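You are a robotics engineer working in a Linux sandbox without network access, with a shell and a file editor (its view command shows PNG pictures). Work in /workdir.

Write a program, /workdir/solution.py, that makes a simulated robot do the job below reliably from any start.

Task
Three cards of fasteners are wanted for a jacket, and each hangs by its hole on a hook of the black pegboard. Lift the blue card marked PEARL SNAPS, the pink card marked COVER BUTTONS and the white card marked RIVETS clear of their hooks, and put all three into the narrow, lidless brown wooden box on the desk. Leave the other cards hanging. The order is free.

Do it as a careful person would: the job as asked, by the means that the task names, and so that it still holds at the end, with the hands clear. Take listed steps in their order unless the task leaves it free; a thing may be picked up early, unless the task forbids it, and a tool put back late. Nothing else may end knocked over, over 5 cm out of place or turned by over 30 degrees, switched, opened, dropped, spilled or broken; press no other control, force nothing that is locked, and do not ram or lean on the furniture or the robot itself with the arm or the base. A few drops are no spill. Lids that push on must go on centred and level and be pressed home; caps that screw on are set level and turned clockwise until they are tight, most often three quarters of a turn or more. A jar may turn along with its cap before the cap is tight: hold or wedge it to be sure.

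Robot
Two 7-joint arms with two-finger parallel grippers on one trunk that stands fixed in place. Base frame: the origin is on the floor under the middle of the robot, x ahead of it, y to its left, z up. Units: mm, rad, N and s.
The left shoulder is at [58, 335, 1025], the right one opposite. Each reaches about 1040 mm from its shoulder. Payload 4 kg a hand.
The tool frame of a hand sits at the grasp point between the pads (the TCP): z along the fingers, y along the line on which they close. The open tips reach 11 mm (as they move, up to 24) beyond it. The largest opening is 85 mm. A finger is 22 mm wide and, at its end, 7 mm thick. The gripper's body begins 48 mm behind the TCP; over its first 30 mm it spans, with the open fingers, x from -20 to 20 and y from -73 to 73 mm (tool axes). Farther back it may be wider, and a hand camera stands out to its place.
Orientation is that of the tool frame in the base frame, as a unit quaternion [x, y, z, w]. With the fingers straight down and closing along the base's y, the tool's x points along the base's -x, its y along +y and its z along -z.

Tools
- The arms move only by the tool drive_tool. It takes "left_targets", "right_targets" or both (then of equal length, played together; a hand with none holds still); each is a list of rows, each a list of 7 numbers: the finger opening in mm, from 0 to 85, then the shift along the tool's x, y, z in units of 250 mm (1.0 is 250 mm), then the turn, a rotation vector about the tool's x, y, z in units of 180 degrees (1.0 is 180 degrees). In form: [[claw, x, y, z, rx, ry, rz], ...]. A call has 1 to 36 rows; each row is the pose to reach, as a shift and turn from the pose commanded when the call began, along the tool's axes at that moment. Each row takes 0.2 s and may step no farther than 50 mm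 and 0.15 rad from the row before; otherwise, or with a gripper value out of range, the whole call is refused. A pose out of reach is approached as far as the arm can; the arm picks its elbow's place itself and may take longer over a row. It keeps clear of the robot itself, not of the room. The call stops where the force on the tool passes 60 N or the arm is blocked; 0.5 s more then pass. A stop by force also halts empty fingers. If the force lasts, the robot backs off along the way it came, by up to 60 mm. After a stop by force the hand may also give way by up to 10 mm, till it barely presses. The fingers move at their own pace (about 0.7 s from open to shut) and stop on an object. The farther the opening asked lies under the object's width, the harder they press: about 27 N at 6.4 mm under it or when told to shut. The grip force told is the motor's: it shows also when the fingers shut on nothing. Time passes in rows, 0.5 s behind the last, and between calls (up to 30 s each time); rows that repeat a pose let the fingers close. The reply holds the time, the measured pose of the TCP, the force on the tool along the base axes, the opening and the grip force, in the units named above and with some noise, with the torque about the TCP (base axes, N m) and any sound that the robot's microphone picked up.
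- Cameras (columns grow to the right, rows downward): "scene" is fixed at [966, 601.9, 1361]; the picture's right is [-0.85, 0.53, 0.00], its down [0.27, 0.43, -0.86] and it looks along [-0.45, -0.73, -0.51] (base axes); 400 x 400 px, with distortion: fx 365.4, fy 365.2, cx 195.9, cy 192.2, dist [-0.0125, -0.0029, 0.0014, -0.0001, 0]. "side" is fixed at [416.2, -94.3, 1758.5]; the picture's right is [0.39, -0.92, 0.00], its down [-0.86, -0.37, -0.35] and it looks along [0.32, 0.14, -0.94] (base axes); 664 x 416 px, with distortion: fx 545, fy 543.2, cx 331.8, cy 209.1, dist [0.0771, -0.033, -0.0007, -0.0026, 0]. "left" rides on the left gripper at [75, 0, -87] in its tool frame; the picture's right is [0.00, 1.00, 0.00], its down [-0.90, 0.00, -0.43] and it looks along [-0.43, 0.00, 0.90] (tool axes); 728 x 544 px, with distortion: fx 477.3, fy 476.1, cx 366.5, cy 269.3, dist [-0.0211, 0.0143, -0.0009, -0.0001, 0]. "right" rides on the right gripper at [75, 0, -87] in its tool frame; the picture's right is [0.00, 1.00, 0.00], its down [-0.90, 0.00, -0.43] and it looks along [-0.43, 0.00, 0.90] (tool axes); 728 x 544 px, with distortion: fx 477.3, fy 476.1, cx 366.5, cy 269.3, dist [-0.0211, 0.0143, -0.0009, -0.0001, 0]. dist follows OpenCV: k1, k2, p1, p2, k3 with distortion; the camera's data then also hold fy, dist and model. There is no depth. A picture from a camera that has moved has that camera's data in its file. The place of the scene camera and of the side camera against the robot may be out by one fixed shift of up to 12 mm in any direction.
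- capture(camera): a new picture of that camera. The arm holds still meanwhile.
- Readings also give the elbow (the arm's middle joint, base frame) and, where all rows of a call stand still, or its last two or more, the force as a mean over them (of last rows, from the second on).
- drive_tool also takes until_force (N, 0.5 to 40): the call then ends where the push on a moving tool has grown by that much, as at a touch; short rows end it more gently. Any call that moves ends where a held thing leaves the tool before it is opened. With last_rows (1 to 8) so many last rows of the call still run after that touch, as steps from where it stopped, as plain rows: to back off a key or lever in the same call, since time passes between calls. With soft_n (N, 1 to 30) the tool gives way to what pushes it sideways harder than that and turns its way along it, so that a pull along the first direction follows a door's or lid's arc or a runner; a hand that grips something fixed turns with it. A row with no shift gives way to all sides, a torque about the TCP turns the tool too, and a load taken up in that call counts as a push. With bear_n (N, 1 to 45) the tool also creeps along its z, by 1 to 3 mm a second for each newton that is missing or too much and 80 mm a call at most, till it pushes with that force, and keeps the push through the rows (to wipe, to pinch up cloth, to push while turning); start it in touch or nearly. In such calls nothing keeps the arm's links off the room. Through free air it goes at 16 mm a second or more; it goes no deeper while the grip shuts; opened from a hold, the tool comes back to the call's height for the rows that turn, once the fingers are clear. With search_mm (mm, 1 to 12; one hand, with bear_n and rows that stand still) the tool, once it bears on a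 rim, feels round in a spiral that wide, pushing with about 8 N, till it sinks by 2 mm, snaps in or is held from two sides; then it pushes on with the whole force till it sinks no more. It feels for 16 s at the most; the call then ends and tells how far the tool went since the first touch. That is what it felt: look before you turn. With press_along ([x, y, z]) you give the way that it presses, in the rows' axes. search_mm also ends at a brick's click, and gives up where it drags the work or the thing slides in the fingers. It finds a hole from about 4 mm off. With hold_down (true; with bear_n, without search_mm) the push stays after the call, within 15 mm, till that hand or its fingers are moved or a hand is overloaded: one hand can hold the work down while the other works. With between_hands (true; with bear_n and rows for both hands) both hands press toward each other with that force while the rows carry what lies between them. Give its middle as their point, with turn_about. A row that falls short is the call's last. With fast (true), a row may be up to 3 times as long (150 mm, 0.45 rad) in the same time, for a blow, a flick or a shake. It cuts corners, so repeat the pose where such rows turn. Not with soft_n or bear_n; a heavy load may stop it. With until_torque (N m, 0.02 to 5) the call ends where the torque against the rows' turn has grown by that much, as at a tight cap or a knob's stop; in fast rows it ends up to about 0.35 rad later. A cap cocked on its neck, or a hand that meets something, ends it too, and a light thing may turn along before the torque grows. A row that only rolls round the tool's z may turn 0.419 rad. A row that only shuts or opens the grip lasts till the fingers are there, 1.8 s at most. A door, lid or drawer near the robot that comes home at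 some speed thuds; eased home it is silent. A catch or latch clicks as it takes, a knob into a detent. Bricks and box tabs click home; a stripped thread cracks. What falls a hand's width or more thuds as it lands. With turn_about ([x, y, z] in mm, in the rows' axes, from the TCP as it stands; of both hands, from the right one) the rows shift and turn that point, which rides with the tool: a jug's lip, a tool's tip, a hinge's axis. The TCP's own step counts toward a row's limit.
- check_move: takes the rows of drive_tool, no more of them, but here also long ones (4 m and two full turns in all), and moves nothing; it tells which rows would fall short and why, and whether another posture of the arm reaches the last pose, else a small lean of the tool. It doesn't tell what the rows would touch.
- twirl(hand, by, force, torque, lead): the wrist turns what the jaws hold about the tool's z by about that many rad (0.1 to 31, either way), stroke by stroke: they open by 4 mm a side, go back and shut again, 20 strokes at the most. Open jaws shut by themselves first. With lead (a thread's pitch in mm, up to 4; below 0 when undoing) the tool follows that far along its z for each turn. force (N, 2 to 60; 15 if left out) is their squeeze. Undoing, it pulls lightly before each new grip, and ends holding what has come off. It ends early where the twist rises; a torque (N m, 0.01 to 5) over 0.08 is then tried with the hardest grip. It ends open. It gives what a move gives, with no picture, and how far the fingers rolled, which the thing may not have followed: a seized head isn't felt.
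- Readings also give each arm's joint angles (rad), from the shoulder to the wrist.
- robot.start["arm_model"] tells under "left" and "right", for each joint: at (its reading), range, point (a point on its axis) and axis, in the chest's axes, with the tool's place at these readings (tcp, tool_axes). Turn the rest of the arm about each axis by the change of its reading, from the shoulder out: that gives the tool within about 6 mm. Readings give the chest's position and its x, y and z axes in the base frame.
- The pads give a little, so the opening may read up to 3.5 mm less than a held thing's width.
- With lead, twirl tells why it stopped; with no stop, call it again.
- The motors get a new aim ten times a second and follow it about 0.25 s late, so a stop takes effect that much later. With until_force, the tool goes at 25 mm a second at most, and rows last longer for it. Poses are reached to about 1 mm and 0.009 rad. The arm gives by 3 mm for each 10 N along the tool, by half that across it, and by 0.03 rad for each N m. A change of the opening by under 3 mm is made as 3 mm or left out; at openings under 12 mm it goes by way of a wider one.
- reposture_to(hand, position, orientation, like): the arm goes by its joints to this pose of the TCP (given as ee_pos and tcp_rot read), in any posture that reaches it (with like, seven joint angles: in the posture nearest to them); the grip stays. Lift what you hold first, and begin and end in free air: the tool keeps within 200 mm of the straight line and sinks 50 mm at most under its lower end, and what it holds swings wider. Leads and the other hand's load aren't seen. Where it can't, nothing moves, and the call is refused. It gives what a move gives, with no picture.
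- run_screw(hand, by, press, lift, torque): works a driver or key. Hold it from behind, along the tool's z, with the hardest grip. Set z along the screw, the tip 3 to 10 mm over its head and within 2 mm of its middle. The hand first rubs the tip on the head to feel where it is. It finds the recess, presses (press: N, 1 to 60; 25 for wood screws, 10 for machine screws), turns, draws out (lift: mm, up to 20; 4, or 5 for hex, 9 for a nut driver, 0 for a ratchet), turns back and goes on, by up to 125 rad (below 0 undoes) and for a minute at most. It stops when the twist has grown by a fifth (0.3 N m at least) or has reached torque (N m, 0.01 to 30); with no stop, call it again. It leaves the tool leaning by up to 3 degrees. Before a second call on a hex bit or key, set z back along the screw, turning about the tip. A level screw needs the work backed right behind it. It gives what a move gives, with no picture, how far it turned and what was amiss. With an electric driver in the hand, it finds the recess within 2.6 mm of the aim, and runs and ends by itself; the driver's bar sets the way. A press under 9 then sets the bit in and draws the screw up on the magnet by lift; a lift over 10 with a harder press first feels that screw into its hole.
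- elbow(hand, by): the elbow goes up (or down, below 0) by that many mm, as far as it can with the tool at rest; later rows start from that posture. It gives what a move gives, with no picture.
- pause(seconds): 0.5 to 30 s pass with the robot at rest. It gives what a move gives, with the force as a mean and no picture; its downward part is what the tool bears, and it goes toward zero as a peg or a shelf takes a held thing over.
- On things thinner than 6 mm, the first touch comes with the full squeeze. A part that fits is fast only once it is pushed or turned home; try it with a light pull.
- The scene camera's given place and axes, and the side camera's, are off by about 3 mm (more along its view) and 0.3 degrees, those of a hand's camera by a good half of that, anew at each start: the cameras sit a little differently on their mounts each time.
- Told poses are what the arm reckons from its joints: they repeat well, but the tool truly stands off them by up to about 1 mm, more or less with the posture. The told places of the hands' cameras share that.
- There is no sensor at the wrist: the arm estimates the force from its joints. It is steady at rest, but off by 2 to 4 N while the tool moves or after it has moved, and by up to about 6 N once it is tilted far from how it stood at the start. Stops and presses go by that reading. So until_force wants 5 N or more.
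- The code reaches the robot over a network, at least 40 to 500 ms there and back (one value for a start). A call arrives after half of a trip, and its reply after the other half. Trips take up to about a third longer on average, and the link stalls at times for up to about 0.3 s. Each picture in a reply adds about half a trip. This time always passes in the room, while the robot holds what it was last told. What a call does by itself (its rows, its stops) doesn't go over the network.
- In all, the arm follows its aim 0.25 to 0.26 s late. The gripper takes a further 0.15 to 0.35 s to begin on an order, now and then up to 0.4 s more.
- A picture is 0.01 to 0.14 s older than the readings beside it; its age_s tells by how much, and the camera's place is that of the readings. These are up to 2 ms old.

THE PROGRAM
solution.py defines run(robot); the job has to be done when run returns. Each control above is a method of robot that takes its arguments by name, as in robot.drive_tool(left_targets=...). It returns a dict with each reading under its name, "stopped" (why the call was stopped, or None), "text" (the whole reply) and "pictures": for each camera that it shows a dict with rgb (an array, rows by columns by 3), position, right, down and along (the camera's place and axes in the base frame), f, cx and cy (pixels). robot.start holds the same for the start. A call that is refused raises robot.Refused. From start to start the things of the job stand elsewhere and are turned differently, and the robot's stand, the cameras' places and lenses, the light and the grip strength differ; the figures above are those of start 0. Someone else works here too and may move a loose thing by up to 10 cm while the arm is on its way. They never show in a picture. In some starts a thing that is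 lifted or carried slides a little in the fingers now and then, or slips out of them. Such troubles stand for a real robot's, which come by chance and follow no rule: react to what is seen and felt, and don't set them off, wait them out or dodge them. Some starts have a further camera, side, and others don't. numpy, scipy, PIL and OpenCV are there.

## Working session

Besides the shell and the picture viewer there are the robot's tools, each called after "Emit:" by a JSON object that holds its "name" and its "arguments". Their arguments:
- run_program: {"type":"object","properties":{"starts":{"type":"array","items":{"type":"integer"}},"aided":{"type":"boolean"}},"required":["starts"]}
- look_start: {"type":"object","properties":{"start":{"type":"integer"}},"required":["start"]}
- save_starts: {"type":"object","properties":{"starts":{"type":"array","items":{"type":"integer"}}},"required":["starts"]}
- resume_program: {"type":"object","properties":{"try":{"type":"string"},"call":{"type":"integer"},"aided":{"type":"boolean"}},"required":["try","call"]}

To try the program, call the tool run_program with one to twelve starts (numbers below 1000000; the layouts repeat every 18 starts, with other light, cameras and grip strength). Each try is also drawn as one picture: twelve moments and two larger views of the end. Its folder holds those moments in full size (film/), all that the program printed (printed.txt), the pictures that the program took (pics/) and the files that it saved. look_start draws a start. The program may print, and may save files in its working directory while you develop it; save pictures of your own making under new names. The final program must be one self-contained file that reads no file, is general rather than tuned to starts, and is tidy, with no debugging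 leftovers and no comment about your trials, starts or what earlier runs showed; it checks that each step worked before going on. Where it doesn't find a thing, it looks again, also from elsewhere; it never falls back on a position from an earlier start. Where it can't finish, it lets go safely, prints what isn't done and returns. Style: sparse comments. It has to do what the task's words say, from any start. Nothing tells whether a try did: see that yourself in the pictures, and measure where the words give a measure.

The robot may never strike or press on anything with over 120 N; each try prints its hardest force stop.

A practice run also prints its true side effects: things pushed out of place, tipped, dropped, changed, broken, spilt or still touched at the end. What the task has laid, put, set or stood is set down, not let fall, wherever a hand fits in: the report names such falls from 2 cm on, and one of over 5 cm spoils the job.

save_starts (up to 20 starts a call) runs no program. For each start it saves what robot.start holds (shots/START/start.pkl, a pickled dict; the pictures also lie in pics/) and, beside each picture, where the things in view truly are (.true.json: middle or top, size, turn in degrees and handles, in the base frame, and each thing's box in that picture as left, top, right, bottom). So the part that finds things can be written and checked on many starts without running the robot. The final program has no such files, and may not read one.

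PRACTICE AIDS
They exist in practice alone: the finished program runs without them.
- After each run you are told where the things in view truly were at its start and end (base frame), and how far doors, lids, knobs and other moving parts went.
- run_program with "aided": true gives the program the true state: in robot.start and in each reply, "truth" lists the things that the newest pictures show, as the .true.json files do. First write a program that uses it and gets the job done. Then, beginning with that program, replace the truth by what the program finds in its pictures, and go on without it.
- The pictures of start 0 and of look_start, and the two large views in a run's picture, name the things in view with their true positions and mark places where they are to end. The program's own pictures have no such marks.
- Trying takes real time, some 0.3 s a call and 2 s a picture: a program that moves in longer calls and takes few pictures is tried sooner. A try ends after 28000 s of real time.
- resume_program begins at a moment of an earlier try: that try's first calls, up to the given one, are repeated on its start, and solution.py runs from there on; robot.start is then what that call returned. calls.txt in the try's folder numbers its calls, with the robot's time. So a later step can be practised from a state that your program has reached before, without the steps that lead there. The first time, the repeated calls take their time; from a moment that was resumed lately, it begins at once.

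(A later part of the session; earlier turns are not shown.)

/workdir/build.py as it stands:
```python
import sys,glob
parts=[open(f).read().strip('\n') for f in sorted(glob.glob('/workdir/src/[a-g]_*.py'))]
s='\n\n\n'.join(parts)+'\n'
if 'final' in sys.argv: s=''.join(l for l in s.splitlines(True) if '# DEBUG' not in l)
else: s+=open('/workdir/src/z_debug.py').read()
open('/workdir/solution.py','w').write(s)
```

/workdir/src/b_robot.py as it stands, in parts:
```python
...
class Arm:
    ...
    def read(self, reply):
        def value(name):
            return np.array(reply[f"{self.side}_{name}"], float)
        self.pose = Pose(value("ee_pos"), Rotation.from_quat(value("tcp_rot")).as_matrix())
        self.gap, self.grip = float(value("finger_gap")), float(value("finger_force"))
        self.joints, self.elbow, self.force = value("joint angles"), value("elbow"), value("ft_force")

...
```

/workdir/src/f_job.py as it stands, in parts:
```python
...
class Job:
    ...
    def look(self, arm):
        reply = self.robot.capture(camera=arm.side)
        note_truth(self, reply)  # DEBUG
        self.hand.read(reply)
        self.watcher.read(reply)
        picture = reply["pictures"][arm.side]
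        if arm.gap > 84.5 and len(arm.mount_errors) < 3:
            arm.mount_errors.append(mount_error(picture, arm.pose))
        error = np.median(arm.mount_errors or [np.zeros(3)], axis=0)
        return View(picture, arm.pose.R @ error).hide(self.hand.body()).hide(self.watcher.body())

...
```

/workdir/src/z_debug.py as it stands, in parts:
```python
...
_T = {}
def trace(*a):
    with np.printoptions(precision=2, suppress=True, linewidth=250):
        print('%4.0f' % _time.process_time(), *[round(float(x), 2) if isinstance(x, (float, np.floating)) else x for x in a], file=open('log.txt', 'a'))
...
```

Emit:
{"name": "run_program", "arguments": {"starts": [18,19,22,25,27,28,31,35], "aided": true}}

```text
start 18: the program crashed; ended at 6 s after 3 calls; force stops 0; side effects: none; picture: runs/010_start18/film.png
truly, at the start (base frame, mm): notions card middle [678.0, -324.0, 1011.0], turned -135.0 degrees; carved oak box middle [737.0, 78.0, 793.0], turned -41.0 degrees; notions card middle [771.0, -220.0, 1011.0], turned -135.0 degrees; notions card middle [864.0, -115.0, 1012.0], turned -135.0 degrees; notions card middle [381.0, -621.0, 1011.0], turned -135.0 degrees; notions card middle [474.0, -517.0, 1011.0], turned -135.0 degrees; sewing machine handwheel middle [629.0, 318.0, 950.0], turned to 0.0 degrees (shut 0.0, open 360.0); sewing box lid middle [516.0, 290.0, 872.0], turned to -0.0 degrees (shut 0.0, open 100.0); notions card middle [375.0, -616.0, 851.0], turned -135.0 degrees; paint bottle middle [552.0, -432.0, 1189.0], turned -124.0 degrees; notions card middle [468.0, -511.0, 852.0], turned -135.0 degrees; notions card middle [567.0, -412.0, 1012.0], turned -135.0 degrees; sunflower sewing box middle [516.0, 290.0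, 810.0], turned 135.0 degrees; paint bottle middle [584.0, -400.0, 1195.0], turned -131.0 degrees; sewing machine stitch dial middle [621.0, 433.0, 860.0], turned to 0.0 degrees (shut 0.0, open 120.0); paint bottle middle [616.0, -368.0, 1187.0], turned -125.0 degrees
truly, at the end (base frame, mm): notions card middle [678.0, -324.0, 1011.0], turned -135.0 degrees; carved oak box middle [737.0, 78.0, 793.0], turned -41.0 degrees; notions card middle [771.0, -220.0, 1011.0], turned -135.0 degrees; notions card middle [864.0, -115.0, 1012.0], turned -135.0 degrees; notions card middle [381.0, -621.0, 1011.0], turned -135.0 degrees; notions card middle [474.0, -517.0, 1011.0], turned -135.0 degrees; sewing machine handwheel middle [629.0, 318.0, 950.0], turned to 0.0 degrees (shut 0.0, open 360.0); notions card middle [375.0, -616.0, 851.0], turned -135.0 degrees; paint bottle middle [552.0, -432.0, 1189.0], turned -124.0 degrees; notions card middle [468.0, -511.0, 852.0], turned -135.0 degrees; notions card middle [567.0, -412.0, 1012.0], turned -135.0 degrees; paint bottle middle [584.0, -400.0, 1195.0], turned -131.0 degrees; sewing box lid middle [516.0, 290.0, 872.0], turned to -0.0 degrees (shut 0.0, open 100.0); paint bottle middle [616.0, -368.0, 1187.0], turned -125.0 degrees; notions card middle [579.0, -423.0, 851.0], turned -135.0 degrees; sewing machine middle [774.0, 463.0, 898.0], turned -135.0 degrees
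truly, parts that move: sewing machine handwheel turns from 0 (shut) to 360 (open) degrees: 0 at the start, 0 to 0 on the way, 0 at the end; sewing box lid turns from 0 (shut) to 100 (open) degrees: -0 at the start, -0 to -0 on the way, -0 at the end; sewing machine stitch dial turns from 0 (shut) to 120 (open) degrees: 0 at the start, 0 to 0 on the way, 0 at the end
Traceback (most recent call last):
  File "solution.py", line 1147, in run
    job.work()
    ~~~~~~~~^^
  File "solution.py", line 1136, in work
    self.locate_box(*self.survey())
                     ~~~~~~~~~~~^^
  File "solution.py", line 856, in survey
    view = self.look(watcher)
  File "solution.py", line 803, in look
    note_truth(self, reply)  # DEBUG
    ~~~~~~~~~~^^^^^^^^^^^^^
  File "solution.py", line 1169, in note_truth
    trace('pic', list(reply['pictures']), reply['t'])
                                          ~~~~~^^^^^
KeyError: 't'

start 19: the program crashed; ended at 5 s after 3 calls; force stops 0; side effects: none; picture: runs/010_start19/film.png
truly, at the start (base frame, mm): notions card middle [642.0, -360.0, 1011.0], turned -135.0 degrees; carved oak box middle [733.0, -74.0, 793.0], turned -76.0 degrees; notions card middle [736.0, -255.0, 1011.0], turned -135.0 degrees; notions card middle [829.0, -150.0, 1012.0], turned -135.0 degrees; notions card middle [345.0, -657.0, 1011.0], turned -135.0 degrees; notions card middle [439.0, -552.0, 1011.0], turned -135.0 degrees; notions card middle [340.0, -651.0, 851.0], turned -135.0 degrees; sewing machine handwheel middle [594.0, 282.0, 950.0], turned to 0.0 degrees (shut 0.0, open 360.0); sewing box lid middle [481.0, 255.0, 872.0], turned to -0.0 degrees (shut 0.0, open 100.0); notions card middle [433.0, -546.0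, 852.0], turned -135.0 degrees; paint bottle middle [517.0, -467.0, 1189.0], turned -124.0 degrees; notions card middle [532.0, -447.0, 1012.0], turned -135.0 degrees; paint bottle middle [549.0, -436.0, 1195.0], turned -131.0 degrees; sunflower sewing box middle [481.0, 255.0, 810.0], turned 135.0 degrees; paint bottle middle [581.0, -404.0, 1187.0], turned -125.0 degrees; notions card middle [543.0, -459.0, 851.0], turned -135.0 degrees
truly, at the end (base frame, mm): notions card middle [642.0, -360.0, 1011.0], turned -135.0 degrees; carved oak box middle [733.0, -74.0, 793.0], turned -76.0 degrees; notions card middle [736.0, -255.0, 1011.0], turned -135.0 degrees; notions card middle [829.0, -150.0, 1012.0], turned -135.0 degrees; notions card middle [345.0, -657.0, 1011.0], turned -135.0 degrees; notions card middle [439.0, -552.0, 1011.0], turned -135.0 degrees; sewing machine handwheel middle [594.0, 282.0, 950.0], turned to 0.0 degrees (shut 0.0, open 360.0); notions card middle [340.0, -651.0, 851.0], turned -135.0 degrees; notions card middle [433.0, -546.0, 852.0], turned -135.0 degrees; paint bottle middle [517.0, -467.0, 1189.0], turned -124.0 degrees; notions card middle [532.0, -447.0, 1012.0], turned -135.0 degrees; paint bottle middle [549.0, -436.0, 1195.0], turned -131.0 degrees; sewing box lid middle [481.0, 255.0, 872.0], turned to -0.0 degrees (shut 0.0, open 100.0); sewing machine middle [739.0, 428.0, 898.0], turned -135.0 degrees; paint bottle middle [581.0, -404.0, 1187.0], turned -125.0 degrees; notions card middle [543.0, -459.0, 851.0], turned -135.0 degrees
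truly, parts that move: sewing machine handwheel turns from 0 (shut) to 360 (open) degrees: 0 at the start, 0 to 0 on the way, 0 at the end; sewing box lid turns from 0 (shut) to 100 (open) degrees: -0 at the start, -0 to -0 on the way, -0 at the end; sewing machine stitch dial turns from 0 (shut) to 120 (open) degrees: 0 at the start, 0 to 0 on the way, 0 at the end
Traceback (most recent call last):
  File "solution.py", line 1147, in run
    job.work()
    ~~~~~~~~^^
  File "solution.py", line 1136, in work
    self.locate_box(*self.survey())
                     ~~~~~~~~~~~^^
  File "solution.py", line 856, in survey
    view = self.look(watcher)
  File "solution.py", line 803, in look
    note_truth(self, reply)  # DEBUG
    ~~~~~~~~~~^^^^^^^^^^^^^
  File "solution.py", line 1169, in note_truth
    trace('pic', list(reply['pictures']), reply['t'])
                                          ~~~~~^^^^^
KeyError: 't'

start 22: the program crashed; ended at 6 s after 3 calls; force stops 0; side effects: none; picture: runs/010_start22/film.png
truly, at the start (base frame, mm): notions card middle [642.0, -360.0, 1011.0], turned -135.0 degrees; carved oak box middle [752.0, -26.0, 793.0], turned 110.0 degrees; notions card middle [736.0, -255.0, 1011.0], turned -135.0 degrees; notions card middle [829.0, -150.0, 1012.0], turned -135.0 degrees; sewing box lid middle [481.0, 255.0, 872.0], turned to -0.0 degrees (shut 0.0, open 100.0); sewing machine handwheel middle [594.0, 282.0, 950.0], turned to 0.0 degrees (shut 0.0, open 360.0); paint bottle middle [641.0, -344.0, 1179.0], turned -118.0 degrees; notions card middle [532.0, -447.0, 1012.0], turned -135.0 degrees; paint bottle middle [581.0, -404.0, 1187.0], turned -125.0 degrees; sunflower sewing box middle [481.0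, 255.0, 810.0], turned 135.0 degrees; paint bottle middle [672.0, -312.0, 1186.0], turned -131.0 degrees; paint bottle middle [549.0, -436.0, 1195.0], turned -131.0 degrees; paint bottle middle [704.0, -280.0, 1186.0], turned -143.0 degrees; paint bottle middle [517.0, -467.0, 1189.0], turned -124.0 degrees; paint bottle middle [736.0, -248.0, 1183.0], turned -139.0 degrees; sewing machine stitch dial middle [585.0, 398.0, 860.0], turned to 0.0 degrees (shut 0.0, open 120.0)
truly, at the end (base frame, mm): notions card middle [642.0, -360.0, 1011.0], turned -135.0 degrees; carved oak box middle [752.0, -26.0, 793.0], turned 110.0 degrees; notions card middle [736.0, -255.0, 1011.0], turned -135.0 degrees; notions card middle [829.0, -150.0, 1012.0], turned -135.0 degrees; sewing machine handwheel middle [594.0, 282.0, 950.0], turned to 0.0 degrees (shut 0.0, open 360.0); paint bottle middle [641.0, -344.0, 1179.0], turned -118.0 degrees; notions card middle [532.0, -447.0, 1012.0], turned -135.0 degrees; paint bottle middle [581.0, -404.0, 1187.0], turned -125.0 degrees; paint bottle middle [672.0, -312.0, 1186.0], turned -131.0 degrees; paint bottle middle [549.0, -436.0, 1195.0], turned -131.0 degrees; paint bottle middle [704.0, -280.0, 1186.0], turned -143.0 degrees; paint bottle middle [517.0, -467.0, 1189.0], turned -124.0 degrees; sewing box lid middle [481.0, 255.0, 872.0], turned to -0.0 degrees (shut 0.0, open 100.0); paint bottle middle [736.0, -248.0, 1183.0], turned -139.0 degrees; paint bottle middle [768.0, -216.0, 1183.0], turned -122.0 degrees; sewing machine middle [739.0, 428.0, 898.0], turned -135.0 degrees
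truly, parts that move: sewing box lid turns from 0 (shut) to 100 (open) degrees: -0 at the start, -0 to -0 on the way, -0 at the end; sewing machine handwheel turns from 0 (shut) to 360 (open) degrees: 0 at the start, 0 to 0 on the way, 0 at the end; sewing machine stitch dial turns from 0 (shut) to 120 (open) degrees: 0 at the start, 0 to 0 on the way, 0 at the end
Traceback (most recent call last):
  File "solution.py", line 1147, in run
    job.work()
    ~~~~~~~~^^
  File "solution.py", line 1136, in work
    self.locate_box(*self.survey())
                     ~~~~~~~~~~~^^
  File "solution.py", line 856, in survey
    view = self.look(watcher)
  File "solution.py", line 803, in look
    note_truth(self, reply)  # DEBUG
    ~~~~~~~~~~^^^^^^^^^^^^^
  File "solution.py", line 1169, in note_truth
    trace('pic', list(reply['pictures']), reply['t'])
                                          ~~~~~^^^^^
KeyError: 't'

start 25: the program crashed; ended at 6 s after 3 calls; force stops 0; side effects: none; picture: runs/010_start25/film.png
truly, at the start (base frame, mm): notions card middle [607.0, -324.0, 1011.0], turned -135.0 degrees; carved oak box middle [729.0, -39.0, 793.0], turned 83.0 degrees; notions card middle [700.0, -220.0, 1011.0], turned -135.0 degrees; notions card middle [794.0, -115.0, 1012.0], turned -135.0 degrees; notions card middle [310.0, -621.0, 1011.0], turned -135.0 degrees; paint bottle middle [482.0, -432.0, 1189.0], turned -124.0 degrees; notions card middle [403.0, -517.0, 1011.0], turned -135.0 degrees; sewing box lid middle [445.0, 290.0, 872.0], turned to -0.0 degrees (shut 0.0, open 100.0); sewing machine handwheel middle [558.0, 318.0, 950.0], turned to 0.0 degrees (shut 0.0, open 360.0); paint bottle middle [513.0, -400.0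, 1195.0], turned -131.0 degrees; sunflower sewing box middle [445.0, 290.0, 810.0], turned 135.0 degrees; paint bottle middle [545.0, -368.0, 1187.0], turned -125.0 degrees; notions card middle [497.0, -412.0, 1012.0], turned -135.0 degrees; notions card middle [304.0, -616.0, 851.0], turned -135.0 degrees; sewing machine stitch dial middle [550.0, 433.0, 860.0], turned to 0.0 degrees (shut 0.0, open 120.0); notions card middle [398.0, -511.0, 852.0], turned -135.0 degrees
truly, at the end (base frame, mm): notions card middle [607.0, -324.0, 1011.0], turned -135.0 degrees; carved oak box middle [729.0, -39.0, 793.0], turned 83.0 degrees; notions card middle [700.0, -220.0, 1011.0], turned -135.0 degrees; notions card middle [794.0, -115.0, 1012.0], turned -135.0 degrees; notions card middle [310.0, -621.0, 1011.0], turned -135.0 degrees; paint bottle middle [482.0, -432.0, 1189.0], turned -124.0 degrees; sewing machine handwheel middle [558.0, 318.0, 950.0], turned to 0.0 degrees (shut 0.0, open 360.0); notions card middle [403.0, -517.0, 1011.0], turned -135.0 degrees; paint bottle middle [513.0, -400.0, 1195.0], turned -131.0 degrees; paint bottle middle [545.0, -368.0, 1187.0], turned -125.0 degrees; notions card middle [497.0, -412.0, 1012.0], turned -135.0 degrees; sewing box lid middle [445.0, 290.0, 872.0], turned to -0.0 degrees (shut 0.0, open 100.0); sewing machine stitch dial middle [550.0, 433.0, 860.0], turned to 0.0 degrees (shut 0.0, open 120.0); sewing machine middle [704.0, 463.0, 898.0], turned -135.0 degrees; notions card middle [304.0, -616.0, 851.0], turned -135.0 degrees; notions card middle [398.0, -511.0, 852.0], turned -135.0 degrees
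truly, parts that move: sewing box lid turns from 0 (shut) to 100 (open) degrees: -0 at the start, -0 to -0 on the way, -0 at the end; sewing machine handwheel turns from 0 (shut) to 360 (open) degrees: 0 at the start, 0 to 0 on the way, 0 at the end; sewing machine stitch dial turns from 0 (shut) to 120 (open) degrees: 0 at the start, 0 to 0 on the way, 0 at the end
Traceback (most recent call last):
  File "solution.py", line 1147, in run
    job.work()
    ~~~~~~~~^^
  File "solution.py", line 1136, in work
    self.locate_box(*self.survey())
                     ~~~~~~~~~~~^^
  File "solution.py", line 856, in survey
    view = self.look(watcher)
  File "solution.py", line 803, in look
    note_truth(self, reply)  # DEBUG
    ~~~~~~~~~~^^^^^^^^^^^^^
  File "solution.py", line 1169, in note_truth
    trace('pic', list(reply['pictures']), reply['t'])
                                          ~~~~~^^^^^
KeyError: 't'

start 27: the program crashed; ended at 7 s after 3 calls; force stops 0; side effects: none; picture: runs/010_start27/film.png
truly, at the start (base frame, mm): notions card middle [678.0, -395.0, 1011.0], turned -135.0 degrees; carved oak box middle [689.0, -23.0, 793.0], turned 162.0 degrees; notions card middle [771.0, -290.0, 1011.0], turned -135.0 degrees; notions card middle [864.0, -185.0, 1012.0], turned -135.0 degrees; notions card middle [381.0, -692.0, 1011.0], turned -135.0 degrees; notions card middle [474.0, -587.0, 1011.0], turned -135.0 degrees; sewing box lid middle [516.0, 219.0, 872.0], turned to -0.0 degrees (shut 0.0, open 100.0); notions card middle [375.0, -686.0, 851.0], turned -135.0 degrees; sewing machine handwheel middle [629.0, 247.0, 950.0], turned to 0.0 degrees (shut 0.0, open 360.0); notions card middle [468.0, -581.0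, 852.0], turned -135.0 degrees; sunflower sewing box middle [516.0, 219.0, 810.0], turned 135.0 degrees; notions card middle [567.0, -482.0, 1012.0], turned -135.0 degrees; paint bottle middle [552.0, -503.0, 1189.0], turned -124.0 degrees; paint bottle middle [584.0, -471.0, 1195.0], turned -131.0 degrees; notions card middle [579.0, -494.0, 851.0], turned -135.0 degrees; sewing machine stitch dial middle [621.0, 362.0, 860.0], turned to 0.0 degrees (shut 0.0, open 120.0)
truly, at the end (base frame, mm): notions card middle [678.0, -395.0, 1011.0], turned -135.0 degrees; carved oak box middle [689.0, -23.0, 793.0], turned 162.0 degrees; notions card middle [771.0, -290.0, 1011.0], turned -135.0 degrees; notions card middle [864.0, -185.0, 1012.0], turned -135.0 degrees; notions card middle [381.0, -692.0, 1011.0], turned -135.0 degrees; notions card middle [474.0, -587.0, 1011.0], turned -135.0 degrees; notions card middle [375.0, -686.0, 851.0], turned -135.0 degrees; notions card middle [468.0, -581.0, 852.0], turned -135.0 degrees; sewing machine handwheel middle [629.0, 247.0, 950.0], turned to 0.0 degrees (shut 0.0, open 360.0); notions card middle [567.0, -482.0, 1012.0], turned -135.0 degrees; paint bottle middle [552.0, -503.0, 1189.0], turned -124.0 degrees; sewing box lid middle [516.0, 219.0, 872.0], turned to -0.0 degrees (shut 0.0, open 100.0); paint bottle middle [584.0, -471.0, 1195.0], turned -131.0 degrees; notions card middle [579.0, -494.0, 851.0], turned -135.0 degrees; paint bottle middle [616.0, -439.0, 1187.0], turned -125.0 degrees; sewing machine middle [774.0, 392.0, 898.0], turned -135.0 degrees
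truly, parts that move: sewing box lid turns from 0 (shut) to 100 (open) degrees: -0 at the start, -0 to -0 on the way, -0 at the end; sewing machine handwheel turns from 0 (shut) to 360 (open) degrees: 0 at the start, 0 to 0 on the way, 0 at the end; sewing machine stitch dial turns from 0 (shut) to 120 (open) degrees: 0 at the start, 0 to 0 on the way, 0 at the end
Traceback (most recent call last):
  File "solution.py", line 1147, in run
    job.work()
    ~~~~~~~~^^
  File "solution.py", line 1136, in work
    self.locate_box(*self.survey())
                     ~~~~~~~~~~~^^
  File "solution.py", line 856, in survey
    view = self.look(watcher)
  File "solution.py", line 803, in look
    note_truth(self, reply)  # DEBUG
    ~~~~~~~~~~^^^^^^^^^^^^^
  File "solution.py", line 1169, in note_truth
    trace('pic', list(reply['pictures']), reply['t'])
                                          ~~~~~^^^^^
KeyError: 't'

start 28: the program crashed; ended at 6 s after 3 calls; force stops 0; side effects: none; picture: runs/010_start28/film.png
truly, at the start (base frame, mm): notions card middle [642.0, -360.0, 1011.0], turned -135.0 degrees; carved oak box middle [788.0, -125.0, 793.0], turned 45.0 degrees; notions card middle [736.0, -255.0, 1011.0], turned -135.0 degrees; notions card middle [829.0, -150.0, 1012.0], turned -135.0 degrees; notions card middle [345.0, -657.0, 1011.0], turned -135.0 degrees; notions card middle [439.0, -552.0, 1011.0], turned -135.0 degrees; notions card middle [340.0, -651.0, 851.0], turned -135.0 degrees; sewing box lid middle [481.0, 255.0, 872.0], turned to -0.0 degrees (shut 0.0, open 100.0); sewing machine handwheel middle [594.0, 282.0, 950.0], turned to 0.0 degrees (shut 0.0, open 360.0); notions card middle [433.0, -546.0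, 852.0], turned -135.0 degrees; paint bottle middle [517.0, -467.0, 1189.0], turned -124.0 degrees; notions card middle [532.0, -447.0, 1012.0], turned -135.0 degrees; sunflower sewing box middle [481.0, 255.0, 810.0], turned 135.0 degrees; paint bottle middle [549.0, -436.0, 1195.0], turned -131.0 degrees; sewing machine stitch dial middle [585.0, 398.0, 860.0], turned to 0.0 degrees (shut 0.0, open 120.0); paint bottle middle [581.0, -404.0, 1187.0], turned -125.0 degrees
truly, at the end (base frame, mm): notions card middle [642.0, -360.0, 1011.0], turned -135.0 degrees; carved oak box middle [788.0, -125.0, 793.0], turned 45.0 degrees; notions card middle [736.0, -255.0, 1011.0], turned -135.0 degrees; notions card middle [829.0, -150.0, 1012.0], turned -135.0 degrees; notions card middle [345.0, -657.0, 1011.0], turned -135.0 degrees; notions card middle [439.0, -552.0, 1011.0], turned -135.0 degrees; sewing machine handwheel middle [594.0, 282.0, 950.0], turned to 0.0 degrees (shut 0.0, open 360.0); notions card middle [340.0, -651.0, 851.0], turned -135.0 degrees; notions card middle [433.0, -546.0, 852.0], turned -135.0 degrees; paint bottle middle [517.0, -467.0, 1189.0], turned -124.0 degrees; notions card middle [532.0, -447.0, 1012.0], turned -135.0 degrees; sewing box lid middle [481.0, 255.0, 872.0], turned to -0.0 degrees (shut 0.0, open 100.0); paint bottle middle [549.0, -436.0, 1195.0], turned -131.0 degrees; sewing machine middle [739.0, 428.0, 898.0], turned -135.0 degrees; paint bottle middle [581.0, -404.0, 1187.0], turned -125.0 degrees; notions card middle [543.0, -459.0, 851.0], turned -135.0 degrees
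truly, parts that move: sewing box lid turns from 0 (shut) to 100 (open) degrees: -0 at the start, -0 to -0 on the way, -0 at the end; sewing machine handwheel turns from 0 (shut) to 360 (open) degrees: 0 at the start, 0 to 0 on the way, 0 at the end; sewing machine stitch dial turns from 0 (shut) to 120 (open) degrees: 0 at the start, 0 to 0 on the way, 0 at the end
Traceback (most recent call last):
  File "solution.py", line 1147, in run
    job.work()
    ~~~~~~~~^^
  File "solution.py", line 1136, in work
    self.locate_box(*self.survey())
                     ~~~~~~~~~~~^^
  File "solution.py", line 856, in survey
    view = self.look(watcher)
  File "solution.py", line 803, in look
    note_truth(self, reply)  # DEBUG
    ~~~~~~~~~~^^^^^^^^^^^^^
  File "solution.py", line 1169, in note_truth
    trace('pic', list(reply['pictures']), reply['t'])
                                          ~~~~~^^^^^
KeyError: 't'

start 31: the program crashed; ended at 6 s after 3 calls; force stops 0; side effects: none; picture: runs/010_start31/film.png
truly, at the start (base frame, mm): notions card middle [713.0, -360.0, 1011.0], turned -135.0 degrees; carved oak box middle [754.0, 39.0, 793.0], turned 102.0 degrees; notions card middle [806.0, -255.0, 1011.0], turned -135.0 degrees; notions card middle [900.0, -150.0, 1012.0], turned -135.0 degrees; sewing box lid middle [552.0, 255.0, 872.0], turned to -0.0 degrees (shut 0.0, open 100.0); sewing machine handwheel middle [664.0, 282.0, 950.0], turned to 0.0 degrees (shut 0.0, open 360.0); sunflower sewing box middle [552.0, 255.0, 810.0], turned 135.0 degrees; notions card middle [603.0, -447.0, 1012.0], turned -135.0 degrees; paint bottle middle [711.0, -344.0, 1179.0], turned -118.0 degrees; paint bottle middle [651.0, -404.0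, 1187.0], turned -125.0 degrees; paint bottle middle [743.0, -312.0, 1186.0], turned -131.0 degrees; paint bottle middle [619.0, -436.0, 1195.0], turned -131.0 degrees; paint bottle middle [775.0, -280.0, 1186.0], turned -143.0 degrees; paint bottle middle [588.0, -467.0, 1189.0], turned -124.0 degrees; sewing machine stitch dial middle [656.0, 398.0, 860.0], turned to 0.0 degrees (shut 0.0, open 120.0); paint bottle middle [807.0, -248.0, 1183.0], turned -139.0 degrees
truly, at the end (base frame, mm): notions card middle [713.0, -360.0, 1011.0], turned -135.0 degrees; carved oak box middle [754.0, 39.0, 793.0], turned 102.0 degrees; notions card middle [806.0, -255.0, 1011.0], turned -135.0 degrees; notions card middle [900.0, -150.0, 1012.0], turned -135.0 degrees; sewing machine handwheel middle [664.0, 282.0, 950.0], turned to 0.0 degrees (shut 0.0, open 360.0); sewing box lid middle [552.0, 255.0, 872.0], turned to -0.0 degrees (shut 0.0, open 100.0); sewing machine stitch dial middle [656.0, 398.0, 860.0], turned to 0.0 degrees (shut 0.0, open 120.0); notions card middle [603.0, -447.0, 1012.0], turned -135.0 degrees; paint bottle middle [711.0, -344.0, 1179.0], turned -118.0 degrees; paint bottle middle [651.0, -404.0, 1187.0], turned -125.0 degrees; paint bottle middle [743.0, -312.0, 1186.0], turned -131.0 degrees; paint bottle middle [619.0, -436.0, 1195.0], turned -131.0 degrees; paint bottle middle [775.0, -280.0, 1186.0], turned -143.0 degrees; paint bottle middle [588.0, -467.0, 1189.0], turned -124.0 degrees; sewing machine middle [810.0, 428.0, 898.0], turned -135.0 degrees; sunflower sewing box middle [552.0, 255.0, 810.0], turned 135.0 degrees
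truly, parts that move: sewing box lid turns from 0 (shut) to 100 (open) degrees: -0 at the start, -0 to -0 on the way, -0 at the end; sewing machine handwheel turns from 0 (shut) to 360 (open) degrees: 0 at the start, 0 to 0 on the way, 0 at the end; sewing machine stitch dial turns from 0 (shut) to 120 (open) degrees: 0 at the start, 0 to 0 on the way, 0 at the end
Traceback (most recent call last):
  File "solution.py", line 1147, in run
    job.work()
    ~~~~~~~~^^
  File "solution.py", line 1136, in work
    self.locate_box(*self.survey())
                     ~~~~~~~~~~~^^
  File "solution.py", line 856, in survey
    view = self.look(watcher)
  File "solution.py", line 803, in look
    note_truth(self, reply)  # DEBUG
    ~~~~~~~~~~^^^^^^^^^^^^^
  File "solution.py", line 1169, in note_truth
    trace('pic', list(reply['pictures']), reply['t'])
                                          ~~~~~^^^^^
KeyError: 't'

start 35: the program crashed; ended at 6 s after 3 calls; force stops 0; side effects: none; picture: runs/010_start35/film.png
truly, at the start (base frame, mm): notions card middle [607.0, -324.0, 1011.0], turned -135.0 degrees; carved oak box middle [723.0, -35.0, 793.0], turned 112.0 degrees; notions card middle [700.0, -220.0, 1011.0], turned -135.0 degrees; notions card middle [794.0, -115.0, 1012.0], turned -135.0 degrees; notions card middle [310.0, -621.0, 1011.0], turned -135.0 degrees; sewing machine handwheel middle [558.0, 318.0, 950.0], turned to 0.0 degrees (shut 0.0, open 360.0); notions card middle [403.0, -517.0, 1011.0], turned -135.0 degrees; sewing box lid middle [445.0, 290.0, 872.0], turned to -0.0 degrees (shut 0.0, open 100.0); paint bottle middle [482.0, -432.0, 1189.0], turned -124.0 degrees; paint bottle middle [513.0, -400.0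, 1195.0], turned -131.0 degrees; sunflower sewing box middle [445.0, 290.0, 810.0], turned 135.0 degrees; notions card middle [497.0, -412.0, 1012.0], turned -135.0 degrees; paint bottle middle [545.0, -368.0, 1187.0], turned -125.0 degrees; notions card middle [304.0, -616.0, 851.0], turned -135.0 degrees; notions card middle [398.0, -511.0, 852.0], turned -135.0 degrees; sewing machine middle [704.0, 463.0, 898.0], turned -135.0 degrees
truly, at the end (base frame, mm): notions card middle [607.0, -324.0, 1011.0], turned -135.0 degrees; carved oak box middle [723.0, -35.0, 793.0], turned 112.0 degrees; notions card middle [700.0, -220.0, 1011.0], turned -135.0 degrees; notions card middle [794.0, -115.0, 1012.0], turned -135.0 degrees; notions card middle [310.0, -621.0, 1011.0], turned -135.0 degrees; notions card middle [403.0, -517.0, 1011.0], turned -135.0 degrees; paint bottle middle [482.0, -432.0, 1189.0], turned -124.0 degrees; paint bottle middle [513.0, -400.0, 1195.0], turned -131.0 degrees; notions card middle [497.0, -412.0, 1012.0], turned -135.0 degrees; paint bottle middle [545.0, -368.0, 1187.0], turned -125.0 degrees; notions card middle [304.0, -616.0, 851.0], turned -135.0 degrees; sewing box lid middle [445.0, 290.0, 872.0], turned to -0.0 degrees (shut 0.0, open 100.0); notions card middle [398.0, -511.0, 852.0], turned -135.0 degrees; sewing machine middle [704.0, 463.0, 898.0], turned -135.0 degrees; paint bottle middle [605.0, -308.0, 1179.0], turned -118.0 degrees; sunflower sewing box middle [445.0, 290.0, 810.0], turned 135.0 degrees
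truly, parts that move: sewing machine handwheel turns from 0 (shut) to 360 (open) degrees: 0 at the start, 0 to 0 on the way, 0 at the end; sewing box lid turns from 0 (shut) to 100 (open) degrees: -0 at the start, -0 to -0 on the way, -0 at the end
Traceback (most recent call last):
  File "solution.py", line 1147, in run
    job.work()
    ~~~~~~~~^^
  File "solution.py", line 1136, in work
    self.locate_box(*self.survey())
                     ~~~~~~~~~~~^^
  File "solution.py", line 856, in survey
    view = self.look(watcher)
  File "solution.py", line 803, in look
    note_truth(self, reply)  # DEBUG
    ~~~~~~~~~~^^^^^^^^^^^^^
  File "solution.py", line 1169, in note_truth
    trace('pic', list(reply['pictures']), reply['t'])
                                          ~~~~~^^^^^
KeyError: 't'
```

```bash
cd /workdir && python3 - <<'E'
p='src/f_job.py'; s=open(p).read()
s=s.replace('''        self.hand.read(reply)
        self.watcher.read(reply)
''','')
open(p,'w').write(s)
p='src/z_debug.py'; s=open(p).read()
s=s.replace("trace('pic', list(reply['pictures']), reply['t'])","trace('pic', list(reply['pictures']), list(reply) if 'k' not in _T else ''); _T['k'] = 1")
open(p,'w').write(s)
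E
python3 build.py; cat runs/010_start18/log.txt
```

```text
   1 left 1.4 [ 472.   269.1 1190.3] off 1.0 0.003 [-0.43  0.4  -1.01  1.07  0.35  1.83  2.7 ] sw 0.53 [-0.5  0.1 -0.9] 85.2 0.0 
   1 left 5.6 [ 563.3  308.9 1192.5] off 0.6 0.005 [-1.11  0.59 -0.88  1.51 -0.87  1.28  1.81] sw 0.52 [-1.  -0.9 -0.9] 85.2 0.1 
```

Emit:
{"name": "run_program", "arguments": {"starts": [18,25], "aided": true}}

```text
start 18: the program ran to its end; ended at 255 s after 119 calls; force stops 0; side effects: notions is still touched; picture: runs/011_start18/film.png
truly, at the start (base frame, mm): notions card middle [678.0, -324.0, 1011.0], turned -135.0 degrees; carved oak box middle [737.0, 78.0, 793.0], turned -41.0 degrees; notions card middle [771.0, -220.0, 1011.0], turned -135.0 degrees; notions card middle [864.0, -115.0, 1012.0], turned -135.0 degrees; notions card middle [381.0, -621.0, 1011.0], turned -135.0 degrees; notions card middle [474.0, -517.0, 1011.0], turned -135.0 degrees; sewing machine handwheel middle [629.0, 318.0, 950.0], turned to 0.0 degrees (shut 0.0, open 360.0); sewing box lid middle [516.0, 290.0, 872.0], turned to -0.0 degrees (shut 0.0, open 100.0); notions card middle [375.0, -616.0, 851.0], turned -135.0 degrees; paint bottle middle [552.0, -432.0, 1189.0], turned -124.0 degrees; notions card middle [468.0, -511.0, 852.0], turned -135.0 degrees; notions card middle [567.0, -412.0, 1012.0], turned -135.0 degrees; sunflower sewing box middle [516.0, 290.0, 810.0], turned 135.0 degrees; paint bottle middle [584.0, -400.0, 1195.0], turned -131.0 degrees; sewing machine stitch dial middle [621.0, 433.0, 860.0], turned to 0.0 degrees (shut 0.0, open 120.0); paint bottle middle [616.0, -368.0, 1187.0], turned -125.0 degrees
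truly, at the end (base frame, mm): notions card middle [736.0, 78.0, 785.0], turned -131.0 degrees; carved oak box middle [737.0, 78.0, 793.0], turned -41.0 degrees; notions card middle [732.0, 82.0, 789.0], turned -131.0 degrees; notions card middle [736.0, 87.0, 888.0], turned -132.0 degrees; sewing machine cord middle [859.0, 138.0, 769.0]; sewing machine handwheel middle [629.0, 318.0, 950.0], turned to 0.0 degrees (shut 0.0, open 360.0); notions card middle [969.0, -22.0, 851.0], turned -135.0 degrees; notions card middle [975.0, -27.0, 1011.0], turned -135.0 degrees; sewing machine plug middle [1041.0, 27.0, 853.0], turned -135.0 degrees; sewing box lid middle [516.0, 290.0, 872.0], turned to -0.0 degrees (shut 0.0, open 100.0); sunflower sewing box middle [516.0, 290.0, 810.0], turned 135.0 degrees; sewing machine middle [774.0, 463.0, 898.0], turned -135.0 degrees; paint bottle middle [835.0, -149.0, 1183.0], turned -154.0 degrees; paint bottle middle [803.0, -181.0, 1183.0], turned -122.0 degrees; paint bottle middle [771.0, -213.0, 1183.0], turned -139.0 degrees; open carton back flap middle [998.0, 362.0, 948.0], turned to -0.0 degrees (shut 90.0, open -40.0)
truly, parts that move: sewing machine handwheel turns from 0 (shut) to 360 (open) degrees: 0 at the start, 0 to 0 on the way, 0 at the end; sewing box lid turns from 0 (shut) to 100 (open) degrees: -0 at the start, -0 to -0 on the way, -0 at the end; sewing machine stitch dial turns from 0 (shut) to 120 (open) degrees: 0 at the start, 0 to 0 on the way, 0 at the end; open carton back flap turns from 90 (shut) to -40 (open) degrees: -0 at the start, -0 to -0 on the way, -0 at the end
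RIVETS: the box kept moving
Not in the box: RIVETS

start 25: the program ran to its end; ended at 121 s after 54 calls; force stops 0; side effects: none; picture: runs/011_start25/film.png
truly, at the start (base frame, mm): notions card middle [607.0, -324.0, 1011.0], turned -135.0 degrees; carved oak box middle [729.0, -39.0, 793.0], turned 83.0 degrees; notions card middle [700.0, -220.0, 1011.0], turned -135.0 degrees; notions card middle [794.0, -115.0, 1012.0], turned -135.0 degrees; notions card middle [310.0, -621.0, 1011.0], turned -135.0 degrees; paint bottle middle [482.0, -432.0, 1189.0], turned -124.0 degrees; notions card middle [403.0, -517.0, 1011.0], turned -135.0 degrees; sewing box lid middle [445.0, 290.0, 872.0], turned to -0.0 degrees (shut 0.0, open 100.0); sewing machine handwheel middle [558.0, 318.0, 950.0], turned to 0.0 degrees (shut 0.0, open 360.0); paint bottle middle [513.0, -400.0, 1195.0], turned -131.0 degrees; sunflower sewing box middle [445.0, 290.0, 810.0], turned 135.0 degrees; paint bottle middle [545.0, -368.0, 1187.0], turned -125.0 degrees; notions card middle [497.0, -412.0, 1012.0], turned -135.0 degrees; notions card middle [304.0, -616.0, 851.0], turned -135.0 degrees; sewing machine stitch dial middle [550.0, 433.0, 860.0], turned to 0.0 degrees (shut 0.0, open 120.0); notions card middle [398.0, -511.0, 852.0], turned -135.0 degrees
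truly, at the end (base frame, mm): notions card middle [753.0, -28.0, 803.0], turned -7.0 degrees; carved oak box middle [729.0, -39.0, 793.0], turned 83.0 degrees; notions card middle [700.0, -220.0, 1011.0], turned -135.0 degrees; notions card middle [794.0, -115.0, 1012.0], turned -135.0 degrees; paint bottle middle [764.0, -149.0, 1183.0], turned -154.0 degrees; paint bottle middle [733.0, -181.0, 1183.0], turned -122.0 degrees; paint bottle middle [701.0, -213.0, 1183.0], turned -139.0 degrees; sewing machine handwheel middle [558.0, 318.0, 950.0], turned to 0.0 degrees (shut 0.0, open 360.0); paint bottle middle [669.0, -245.0, 1186.0], turned -143.0 degrees; notions card middle [904.0, -27.0, 1011.0], turned -135.0 degrees; paint bottle middle [637.0, -276.0, 1186.0], turned -131.0 degrees; paint bottle middle [605.0, -308.0, 1179.0], turned -118.0 degrees; notions card middle [898.0, -22.0, 851.0], turned -135.0 degrees; sewing machine middle [704.0, 463.0, 898.0], turned -135.0 degrees; open carton back flap middle [927.0, 362.0, 948.0], turned to -0.0 degrees (shut 90.0, open -40.0); sewing machine cord middle [788.0, 138.0, 769.0]
truly, parts that move: sewing box lid turns from 0 (shut) to 100 (open) degrees: -0 at the start, -0 to -0 on the way, -0 at the end; sewing machine handwheel turns from 0 (shut) to 360 (open) degrees: 0 at the start, 0 to 0 on the way, 0 at the end; sewing machine stitch dial turns from 0 (shut) to 120 (open) degrees: 0 at the start, 0 to 0 on the way, 0 at the end; open carton back flap turns from 90 (shut) to -40 (open) degrees: -0 at the start, -0 to -0 on the way, -0 at the end
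PEARL SNAPS: the box was not seen under the hand
COVER BUTTONS: the hand did not get where it should
RIVETS: the hand did not get where it should
Not in the box: PEARL SNAPS, COVER BUTTONS, RIVETS
```

```bash
cd /workdir; grep -v -E '^ *[0-9]+ (right|left) ' runs/011_start18/log.txt | cut -c1-200 | grep -v ' pic ' | head -70; grep ' pic ' runs/011_start18/log.txt | head -1; echo; cut -c1-200 runs/011_start25/log.txt | grep -v ' pic ' | tail -62
```

```text
   4 survey 7 [None, 'RIVETS', 'COVER BUTTONS', 'PEARL SNAPS'] [ 604.93 -436.89 1061.61] [-0.71  0.71  0.  ]
   5 box guess [737.56  78.3  793.5 ] 0.49
   6 box [736.08  79.02 793.5 ] 0.67 ('err', array([-1.36,  0.16,  0.26]))
   9 face PEARL SNAPS 3 ['COVER BUTTONS', 'PEARL SNAPS', None]
  10 card [ 676.98 -323.63 1011.46] [ 0.   -1.08  0.  ] [-0.2  0.  29. ] [-0.71  0.7   0.  ] ('err', array([0.46, 0.46, 0.99]))
  10 pinch 54 [ -9.86  -9.72 -10.43  -9.05  -8.33  -4.28   0.17   4.59   5.5    5.5 ]
  11 held [-29.48  -0.    26.33] [-0.    0.   -1.72] ('true', array([-28.91,  -0.26,  26.19]))
  11 box watched [737.24  77.48 793.5 ] 0.47 2.31 ('err', array([ 0.52, -0.24,  0.03]))
  12 laying Laying(way=1, side=1, lean_deg=20, tilt_deg=0, along=0) 35.23
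  12 peek 0.79 2.64 ('err', array([-0.87,  2.07, -0.15]))
  12 held [-27.98   0.    25.33] [-0.   -0.    0.57] ('true', array([-27.76,   0.55,  26.4 ]))
  13 box stands? 1.18 0.47 0.58
  13 inside PEARL SNAPS blue
  14 face COVER BUTTONS 2 ['RIVETS', 'COVER BUTTONS']
  14 card [ 770.66 -219.28 1012.1 ] [ 0.   -1.15  0.  ] [ 0.26  0.   36.5 ] [-0.71  0.71  0.  ] ('err', array([-0.27,  1.1 ,  0.75]))
  14 pinch 46 [-0.73  1.06  3.14  5.2   5.5   5.5   5.5   5.5   5.5   5.5 ]
  15 held [-27.98  -0.    25.33] [ 0.   -0.    2.86] ('true', array([-27.88,  -0.38,  24.79]))
  15 box stands? 0.5 0.47 0.61
  16 laying Laying(way=1, side=1, lean_deg=20, tilt_deg=0, along=0) 42.61
  16 peek 0.97 6.22 ('err', array([-7.07,  1.58, -0.15]))
  16 held [-26.98  -0.    24.33] [-0.  0.  0.] ('true', array([-27.56,   0.05,  23.35]))
  16 box stands? 1.18 0.47 0.69
  17 inside COVER BUTTONS pink
  18 face RIVETS 2 [None, 'RIVETS']
  18 card [ 863.58 -114.23 1012.45] [ 0.  -0.3  0. ] [-0.49  0.   47.  ] [-0.72  0.7   0.  ] ('err', array([-0.25,  0.45,  0.84]))
  18 pinch 38 [5.5 5.5 5.5 5.5 5.5 5.5 5.5 5.5 5.5 5.5]
  19 held [-27.98   0.    23.83] [-0.   -0.    2.86] ('true', array([-27.93,   0.38,  22.8 ]))
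  19 box stands? 0.68 0.47 0.58
  19 laying Laying(way=1, side=1, lean_deg=20, tilt_deg=0, along=0) 49.23
  20 peek 0.97 1.76 ('err', array([-7.67,  2.48, -0.56]))
  20 held [-26.48  -0.    23.33] [-0.    0.    0.57] ('true', array([-26.75,  -0.01,  23.47]))
  20 box stands? 25.98 0.47 0.39
  20 lay trouble the box kept moving
  21 held [-28.48  -0.    23.33] [-0.    0.   -0.57] ('true', array([-27.64,  -0.15,  23.25]))
  21 box stands? 0.68 0.47 0.57
  21 laying Laying(way=1, side=1, lean_deg=20, tilt_deg=0, along=0) 50.28
  21 peek 0.94 3.99 ('err', array([-4.69,  1.05, -0.15]))
  22 held [-26.48  -0.    23.33] [ 0.   -0.    0.57] ('true', array([-26.59,   0.02,  23.44]))
  22 box stands? 16.62 0.47 0.45
  22 lay trouble the box kept moving
  22 held [-28.48  -0.    23.33] [-0.    0.   -0.57] ('true', array([-28.03,  -0.77,  23.16]))
  22 box stands? 2.4 0.47 0.56
  23 laying Laying(way=1, side=1, lean_deg=20, tilt_deg=0, along=0) 49.17
  23 peek 0.94 2.26 ('err', array([-5.18,  2.55, -0.56]))
  24 held [-26.48  -0.    23.33] [-0.  0.  0.] ('true', array([-27.43,  -0.23,  23.26]))
  24 box stands? 24.37 0.47 0.39
  24 lay trouble the box kept moving
  24 held [-28.48  -0.    23.33] [ 0. -0. -0.] ('true', array([-28.43,  -0.27,  23.04]))
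  24 box stands? 2.54 0.47 0.56
  25 laying Laying(way=1, side=1, lean_deg=20, tilt_deg=0, along=0) 50.38
  25 peek 0.97 3.18 ('err', array([-7.2 ,  1.07, -0.15]))
  25 held [-26.48  -0.    23.83] [-0.   -0.    0.57] ('true', array([-27.26,   0.27,  22.82]))
  25 box stands? 20.98 0.47 0.44
  25 lay trouble the box kept moving
  26 held [-27.98  -0.    23.33] [-0.    0.   -0.57] ('true', array([-27.81,  -0.41,  23.18]))
  26 box stands? 2.54 0.47 0.6
  26 laying Laying(way=1, side=1, lean_deg=20, tilt_deg=0, along=0) 49.17
  27 peek 1.0 2.18 ('err', array([-7.19,  2.57, -0.56]))
  27 held [-26.48  -0.    22.83] [ 0.   -0.    0.57] ('true', array([-26.92,   0.32,  23.56]))
  27 box stands? 24.94 0.47 0.42
  27 lay trouble the box kept moving
  27 held [-27.98  -0.    23.83] [-0.    0.   -0.57] ('true', array([-27.44,  -0.12,  23.24]))
  27 box stands? 2.4 0.47 0.58
  28 laying Laying(way=1, side=1, lean_deg=20, tilt_deg=0, along=0) 50.32
  28 peek 0.97 1.68 ('err', array([-7.2 ,  1.57, -0.15]))
  29 held [-26.48   0.    22.33] [ 0.   -0.    0.57] ('true', array([-26.67,   1.23,  24.87]))
  29 box stands? 16.65 0.47 0.47
  29 lay trouble the box kept moving
  29 bring trouble the box kept moving
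   1 pic ['left'] ['stopped', 'text', 'taken', 'truth', 'pictures']

  11 held [-28.98   0.    24.83] [-0.    0.   -1.72] ('true', array([-27.45,  -1.74,  25.42]))
  11 box watched [734.3    1.57 793.5 ] 0.57 39.88 ('err', array([40.92, -0.31,  0.26]))
  12 laying Laying(way=-1, side=1, lean_deg=26, tilt_deg=7, along=0) 63.43
  12 right 58.3 [712.6 -40.4 994.5] off 1.2 0.005 [ 0.03  0.7  -0.52  1.31  0.16  0.59  1.11] sw 0.38 [-0.4  0.9  0. ] 2.9 30.6 
  12 peek 0.5 15.18 ('err', array([55.42, -0.24, -0.15]))
  12 peek wide 0.52 14.65 ('err', array([54.92, -0.32, -0.12]))
  12 right 60.5 [721.4  33.3 925. ] off 1.5 0.006 [ 0.22  0.83 -0.4   1.26  0.22  0.47  0.99] sw 0.33 [-0.1  1.1  0. ] 2.9 31.1 
  13 box stands? 23.0 0.57 0.7
  13 lay trouble the box kept moving
  13 right 64.7 [718.4  20.  994.9] off 1.8 0.005 [0.96 0.73 0.41 1.51 1.23 0.38 1.34] sw -0.25 [0.2 0.1 0.1] 2.9 30.7 
  13 held [-28.48  -0.    24.83] [ 0.  0. -0.] ('true', array([-27.43,  -1.36,  24.82]))
  13 box stands? 19.9 0.57 0.64
  13 box watched [735.5  10.6 793.5] 0.51 6.09 ('err', array([50.02, -0.4 ,  0.59]))
  14 laying Laying(way=-1, side=1, lean_deg=26, tilt_deg=7, along=0) 60.61
  14 right 69.8 [714.1 -26.7 995. ] off 1.6 0.006 [ 0.1   0.7  -0.44  1.29  0.09  0.6   1.15] sw 0.32 [1.1 0.1 0.9] 2.9 31.1 
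  14 peek 0.53 3.3 ('err', array([58.22, -0.33, -0.12]))
  15 peek wide 0.52 2.88 ('err', array([57.58, -0.28, -0.26]))
  15 right 71.9 [722.2  35.2 925.2] off 1.8 0.005 [ 0.26  0.82 -0.34  1.26  0.14  0.47  1.04] sw 0.28 [0.5 1.1 0.7] 2.9 30.0 
  15 box stands? 18.76 0.51 0.67
  15 lay trouble the box kept moving
  15 right 76.1 [719.1  21.9 993.7] off 0.8 0.002 [1.02 0.75 0.51 1.51 1.13 0.33 1.4 ] sw -0.33 [-0.4  0.7 -0.6] 2.9 30.2 
  15 held [-28.98   0.    24.83] [ 0.  0. -0.] ('true', array([-27.72,  -1.46,  25.  ]))
  15 box stands? 8.9 0.51 0.57
  16 box watched [735.9   14.33 793.5 ] 0.48 4.66 ('err', array([53.78, -0.35,  0.26]))
  16 laying Laying(way=-1, side=1, lean_deg=20, tilt_deg=7, along=-12) 59.25
  16 right 81.0 [723.8 -13.2 998.5] off 1.6 0.005 [ 0.17  0.76 -0.35  1.09 -0.03  0.81  1.18] sw 0.29 [0.3 1.  0.2] 2.9 30.6 
  16 peek 0.48 4.2 ('err', array([61.78, -0.3 , -0.26]))
  17 peek wide 0.37 39.19 ('err', array([96.57, -0.23, -0.37]))
  17 lay trouble the box was not seen under the hand
  17 right 85.7 [719.5  21.9 994.7] off 1.6 0.007 [1.01 0.74 0.51 1.5  1.12 0.32 1.42] sw -0.32 [-0.9  0.2 -1.1] 2.9 30.5 
  17 held [-28.98   0.    24.83] [-0.  0.  0.] ('true', array([-27.99,  -1.6 ,  25.56]))
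  18 box watched [735.62  11.65 793.5 ] 0.47 7.23 ('err', array([51.08, -0.39,  0.18]))
  18 laying Laying(way=-1, side=1, lean_deg=20, tilt_deg=7, along=-12) 89.25
  18 right 90.8 [723.5 -13.  998.1] off 1.2 0.002 [ 0.17  0.76 -0.35  1.09 -0.02  0.8   1.18] sw 0.29 [ 0.   1.1 -0.3] 2.9 30.4 
  18 peek 0.53 3.7 ('err', array([61.28, -0.3 , -0.26]))
  19 peek wide 0.27 83.93 ('err', array([ 66.88, -16.44, -43.67]))
  19 lay trouble the box was not seen under the hand
  19 right 95.5 [719.6  21.9 994. ] off 1.2 0.006 [1.02 0.75 0.52 1.5  1.11 0.33 1.42] sw -0.33 [0.4 0.7 0.5] 2.9 30.7 
  19 held [-28.98   0.    24.33] [ 0.    0.   -0.05] ('true', array([-28.01,  -1.35,  24.26]))
  19 box watched [736.04  15.73 793.5 ] 0.49 3.8 ('err', array([55.18, -0.32,  0.59]))
  20 laying Laying(way=-1, side=1, lean_deg=20, tilt_deg=7, along=-12) 119.44
  20 right 100.5 [724.  -13.4 998.2] off 1.6 0.007 [ 0.17  0.76 -0.34  1.1  -0.03  0.79  1.18] sw 0.28 [0.6 1.2 0.9] 2.9 30.5 
  20 peek 0.48 4.41 ('err', array([61.28,  0.2 ,  0.15]))
  20 peek wide 0.39 39.52 ('err', array([96.86,  0.03, -0.11]))
  20 lay trouble the box was not seen under the hand
  21 right 105.2 [719.2  22.1 994. ] off 1.1 0.003 [1.03 0.75 0.53 1.5  1.07 0.31 1.45] sw -0.34 [ 0.   0.1 -0.4] 2.9 30.8 
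  21 held [-28.98   0.    24.83] [-0.  0. -0.] ('true', array([-27.49,  -1.53,  25.  ]))
  21 box watched [736.    15.33 793.5 ] 0.51 4.2 ('err', array([54.78, -0.33,  0.59]))
  21 laying Laying(way=-1, side=1, lean_deg=20, tilt_deg=7, along=-12) 149.46
  22 right 110.0 [723.4 -12.9 998.1] off 1.2 0.005 [ 0.17  0.76 -0.33  1.1  -0.05  0.8   1.2 ] sw 0.27 [0.7 0.  0.8] 2.9 30.8 
  22 peek 0.53 4.97 ('err', array([61.78,  0.6 ,  0.15]))
  22 peek wide 0.28 79.51 ('err', array([ 70.14, -17.66, -37.94]))
  22 lay trouble the box was not seen under the hand
  22 bring trouble the box was not seen under the hand
  22 right 112.5 [723.6 -13.2 998. ] off 1.2 0.004 [ 0.17  0.76 -0.33  1.1  -0.05  0.8   1.2 ] sw 0.27 [ 0.2 -0.2  1.4] 84.8 0.1 
  22 right 116.3 [ 542.2 -114.8 1063.5] off 0.8 0.002 [1.26 0.55 0.38 1.81 1.21 1.15 0.89] sw -0.19 [-0.9 -1.4  0.2] 84.8 0.0 
  23 face COVER BUTTONS 2 ['RIVETS', 'COVER BUTTONS']
  23 bring trouble the hand did not get where it should
  23 right 118.4 [ 542.1 -114.6 1063.5] off 0.9 0.005 [1.26 0.55 0.38 1.81 1.2  1.16 0.89] sw -0.19 [-1.  -1.3  0.3] 84.8 0.1 
  24 right 120.8 [ 633.8  -11.1 1064.4] off 1.3 0.005 [1.15 0.81 0.35 1.28 1.07 1.21 1.18] sw -0.24 [-1.  -0.7  0.1] 84.8 0.0 
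  25 face RIVETS 3 [None, 'RIVETS', 'COVER BUTTONS']
  25 bring trouble the hand did not get where it should
```

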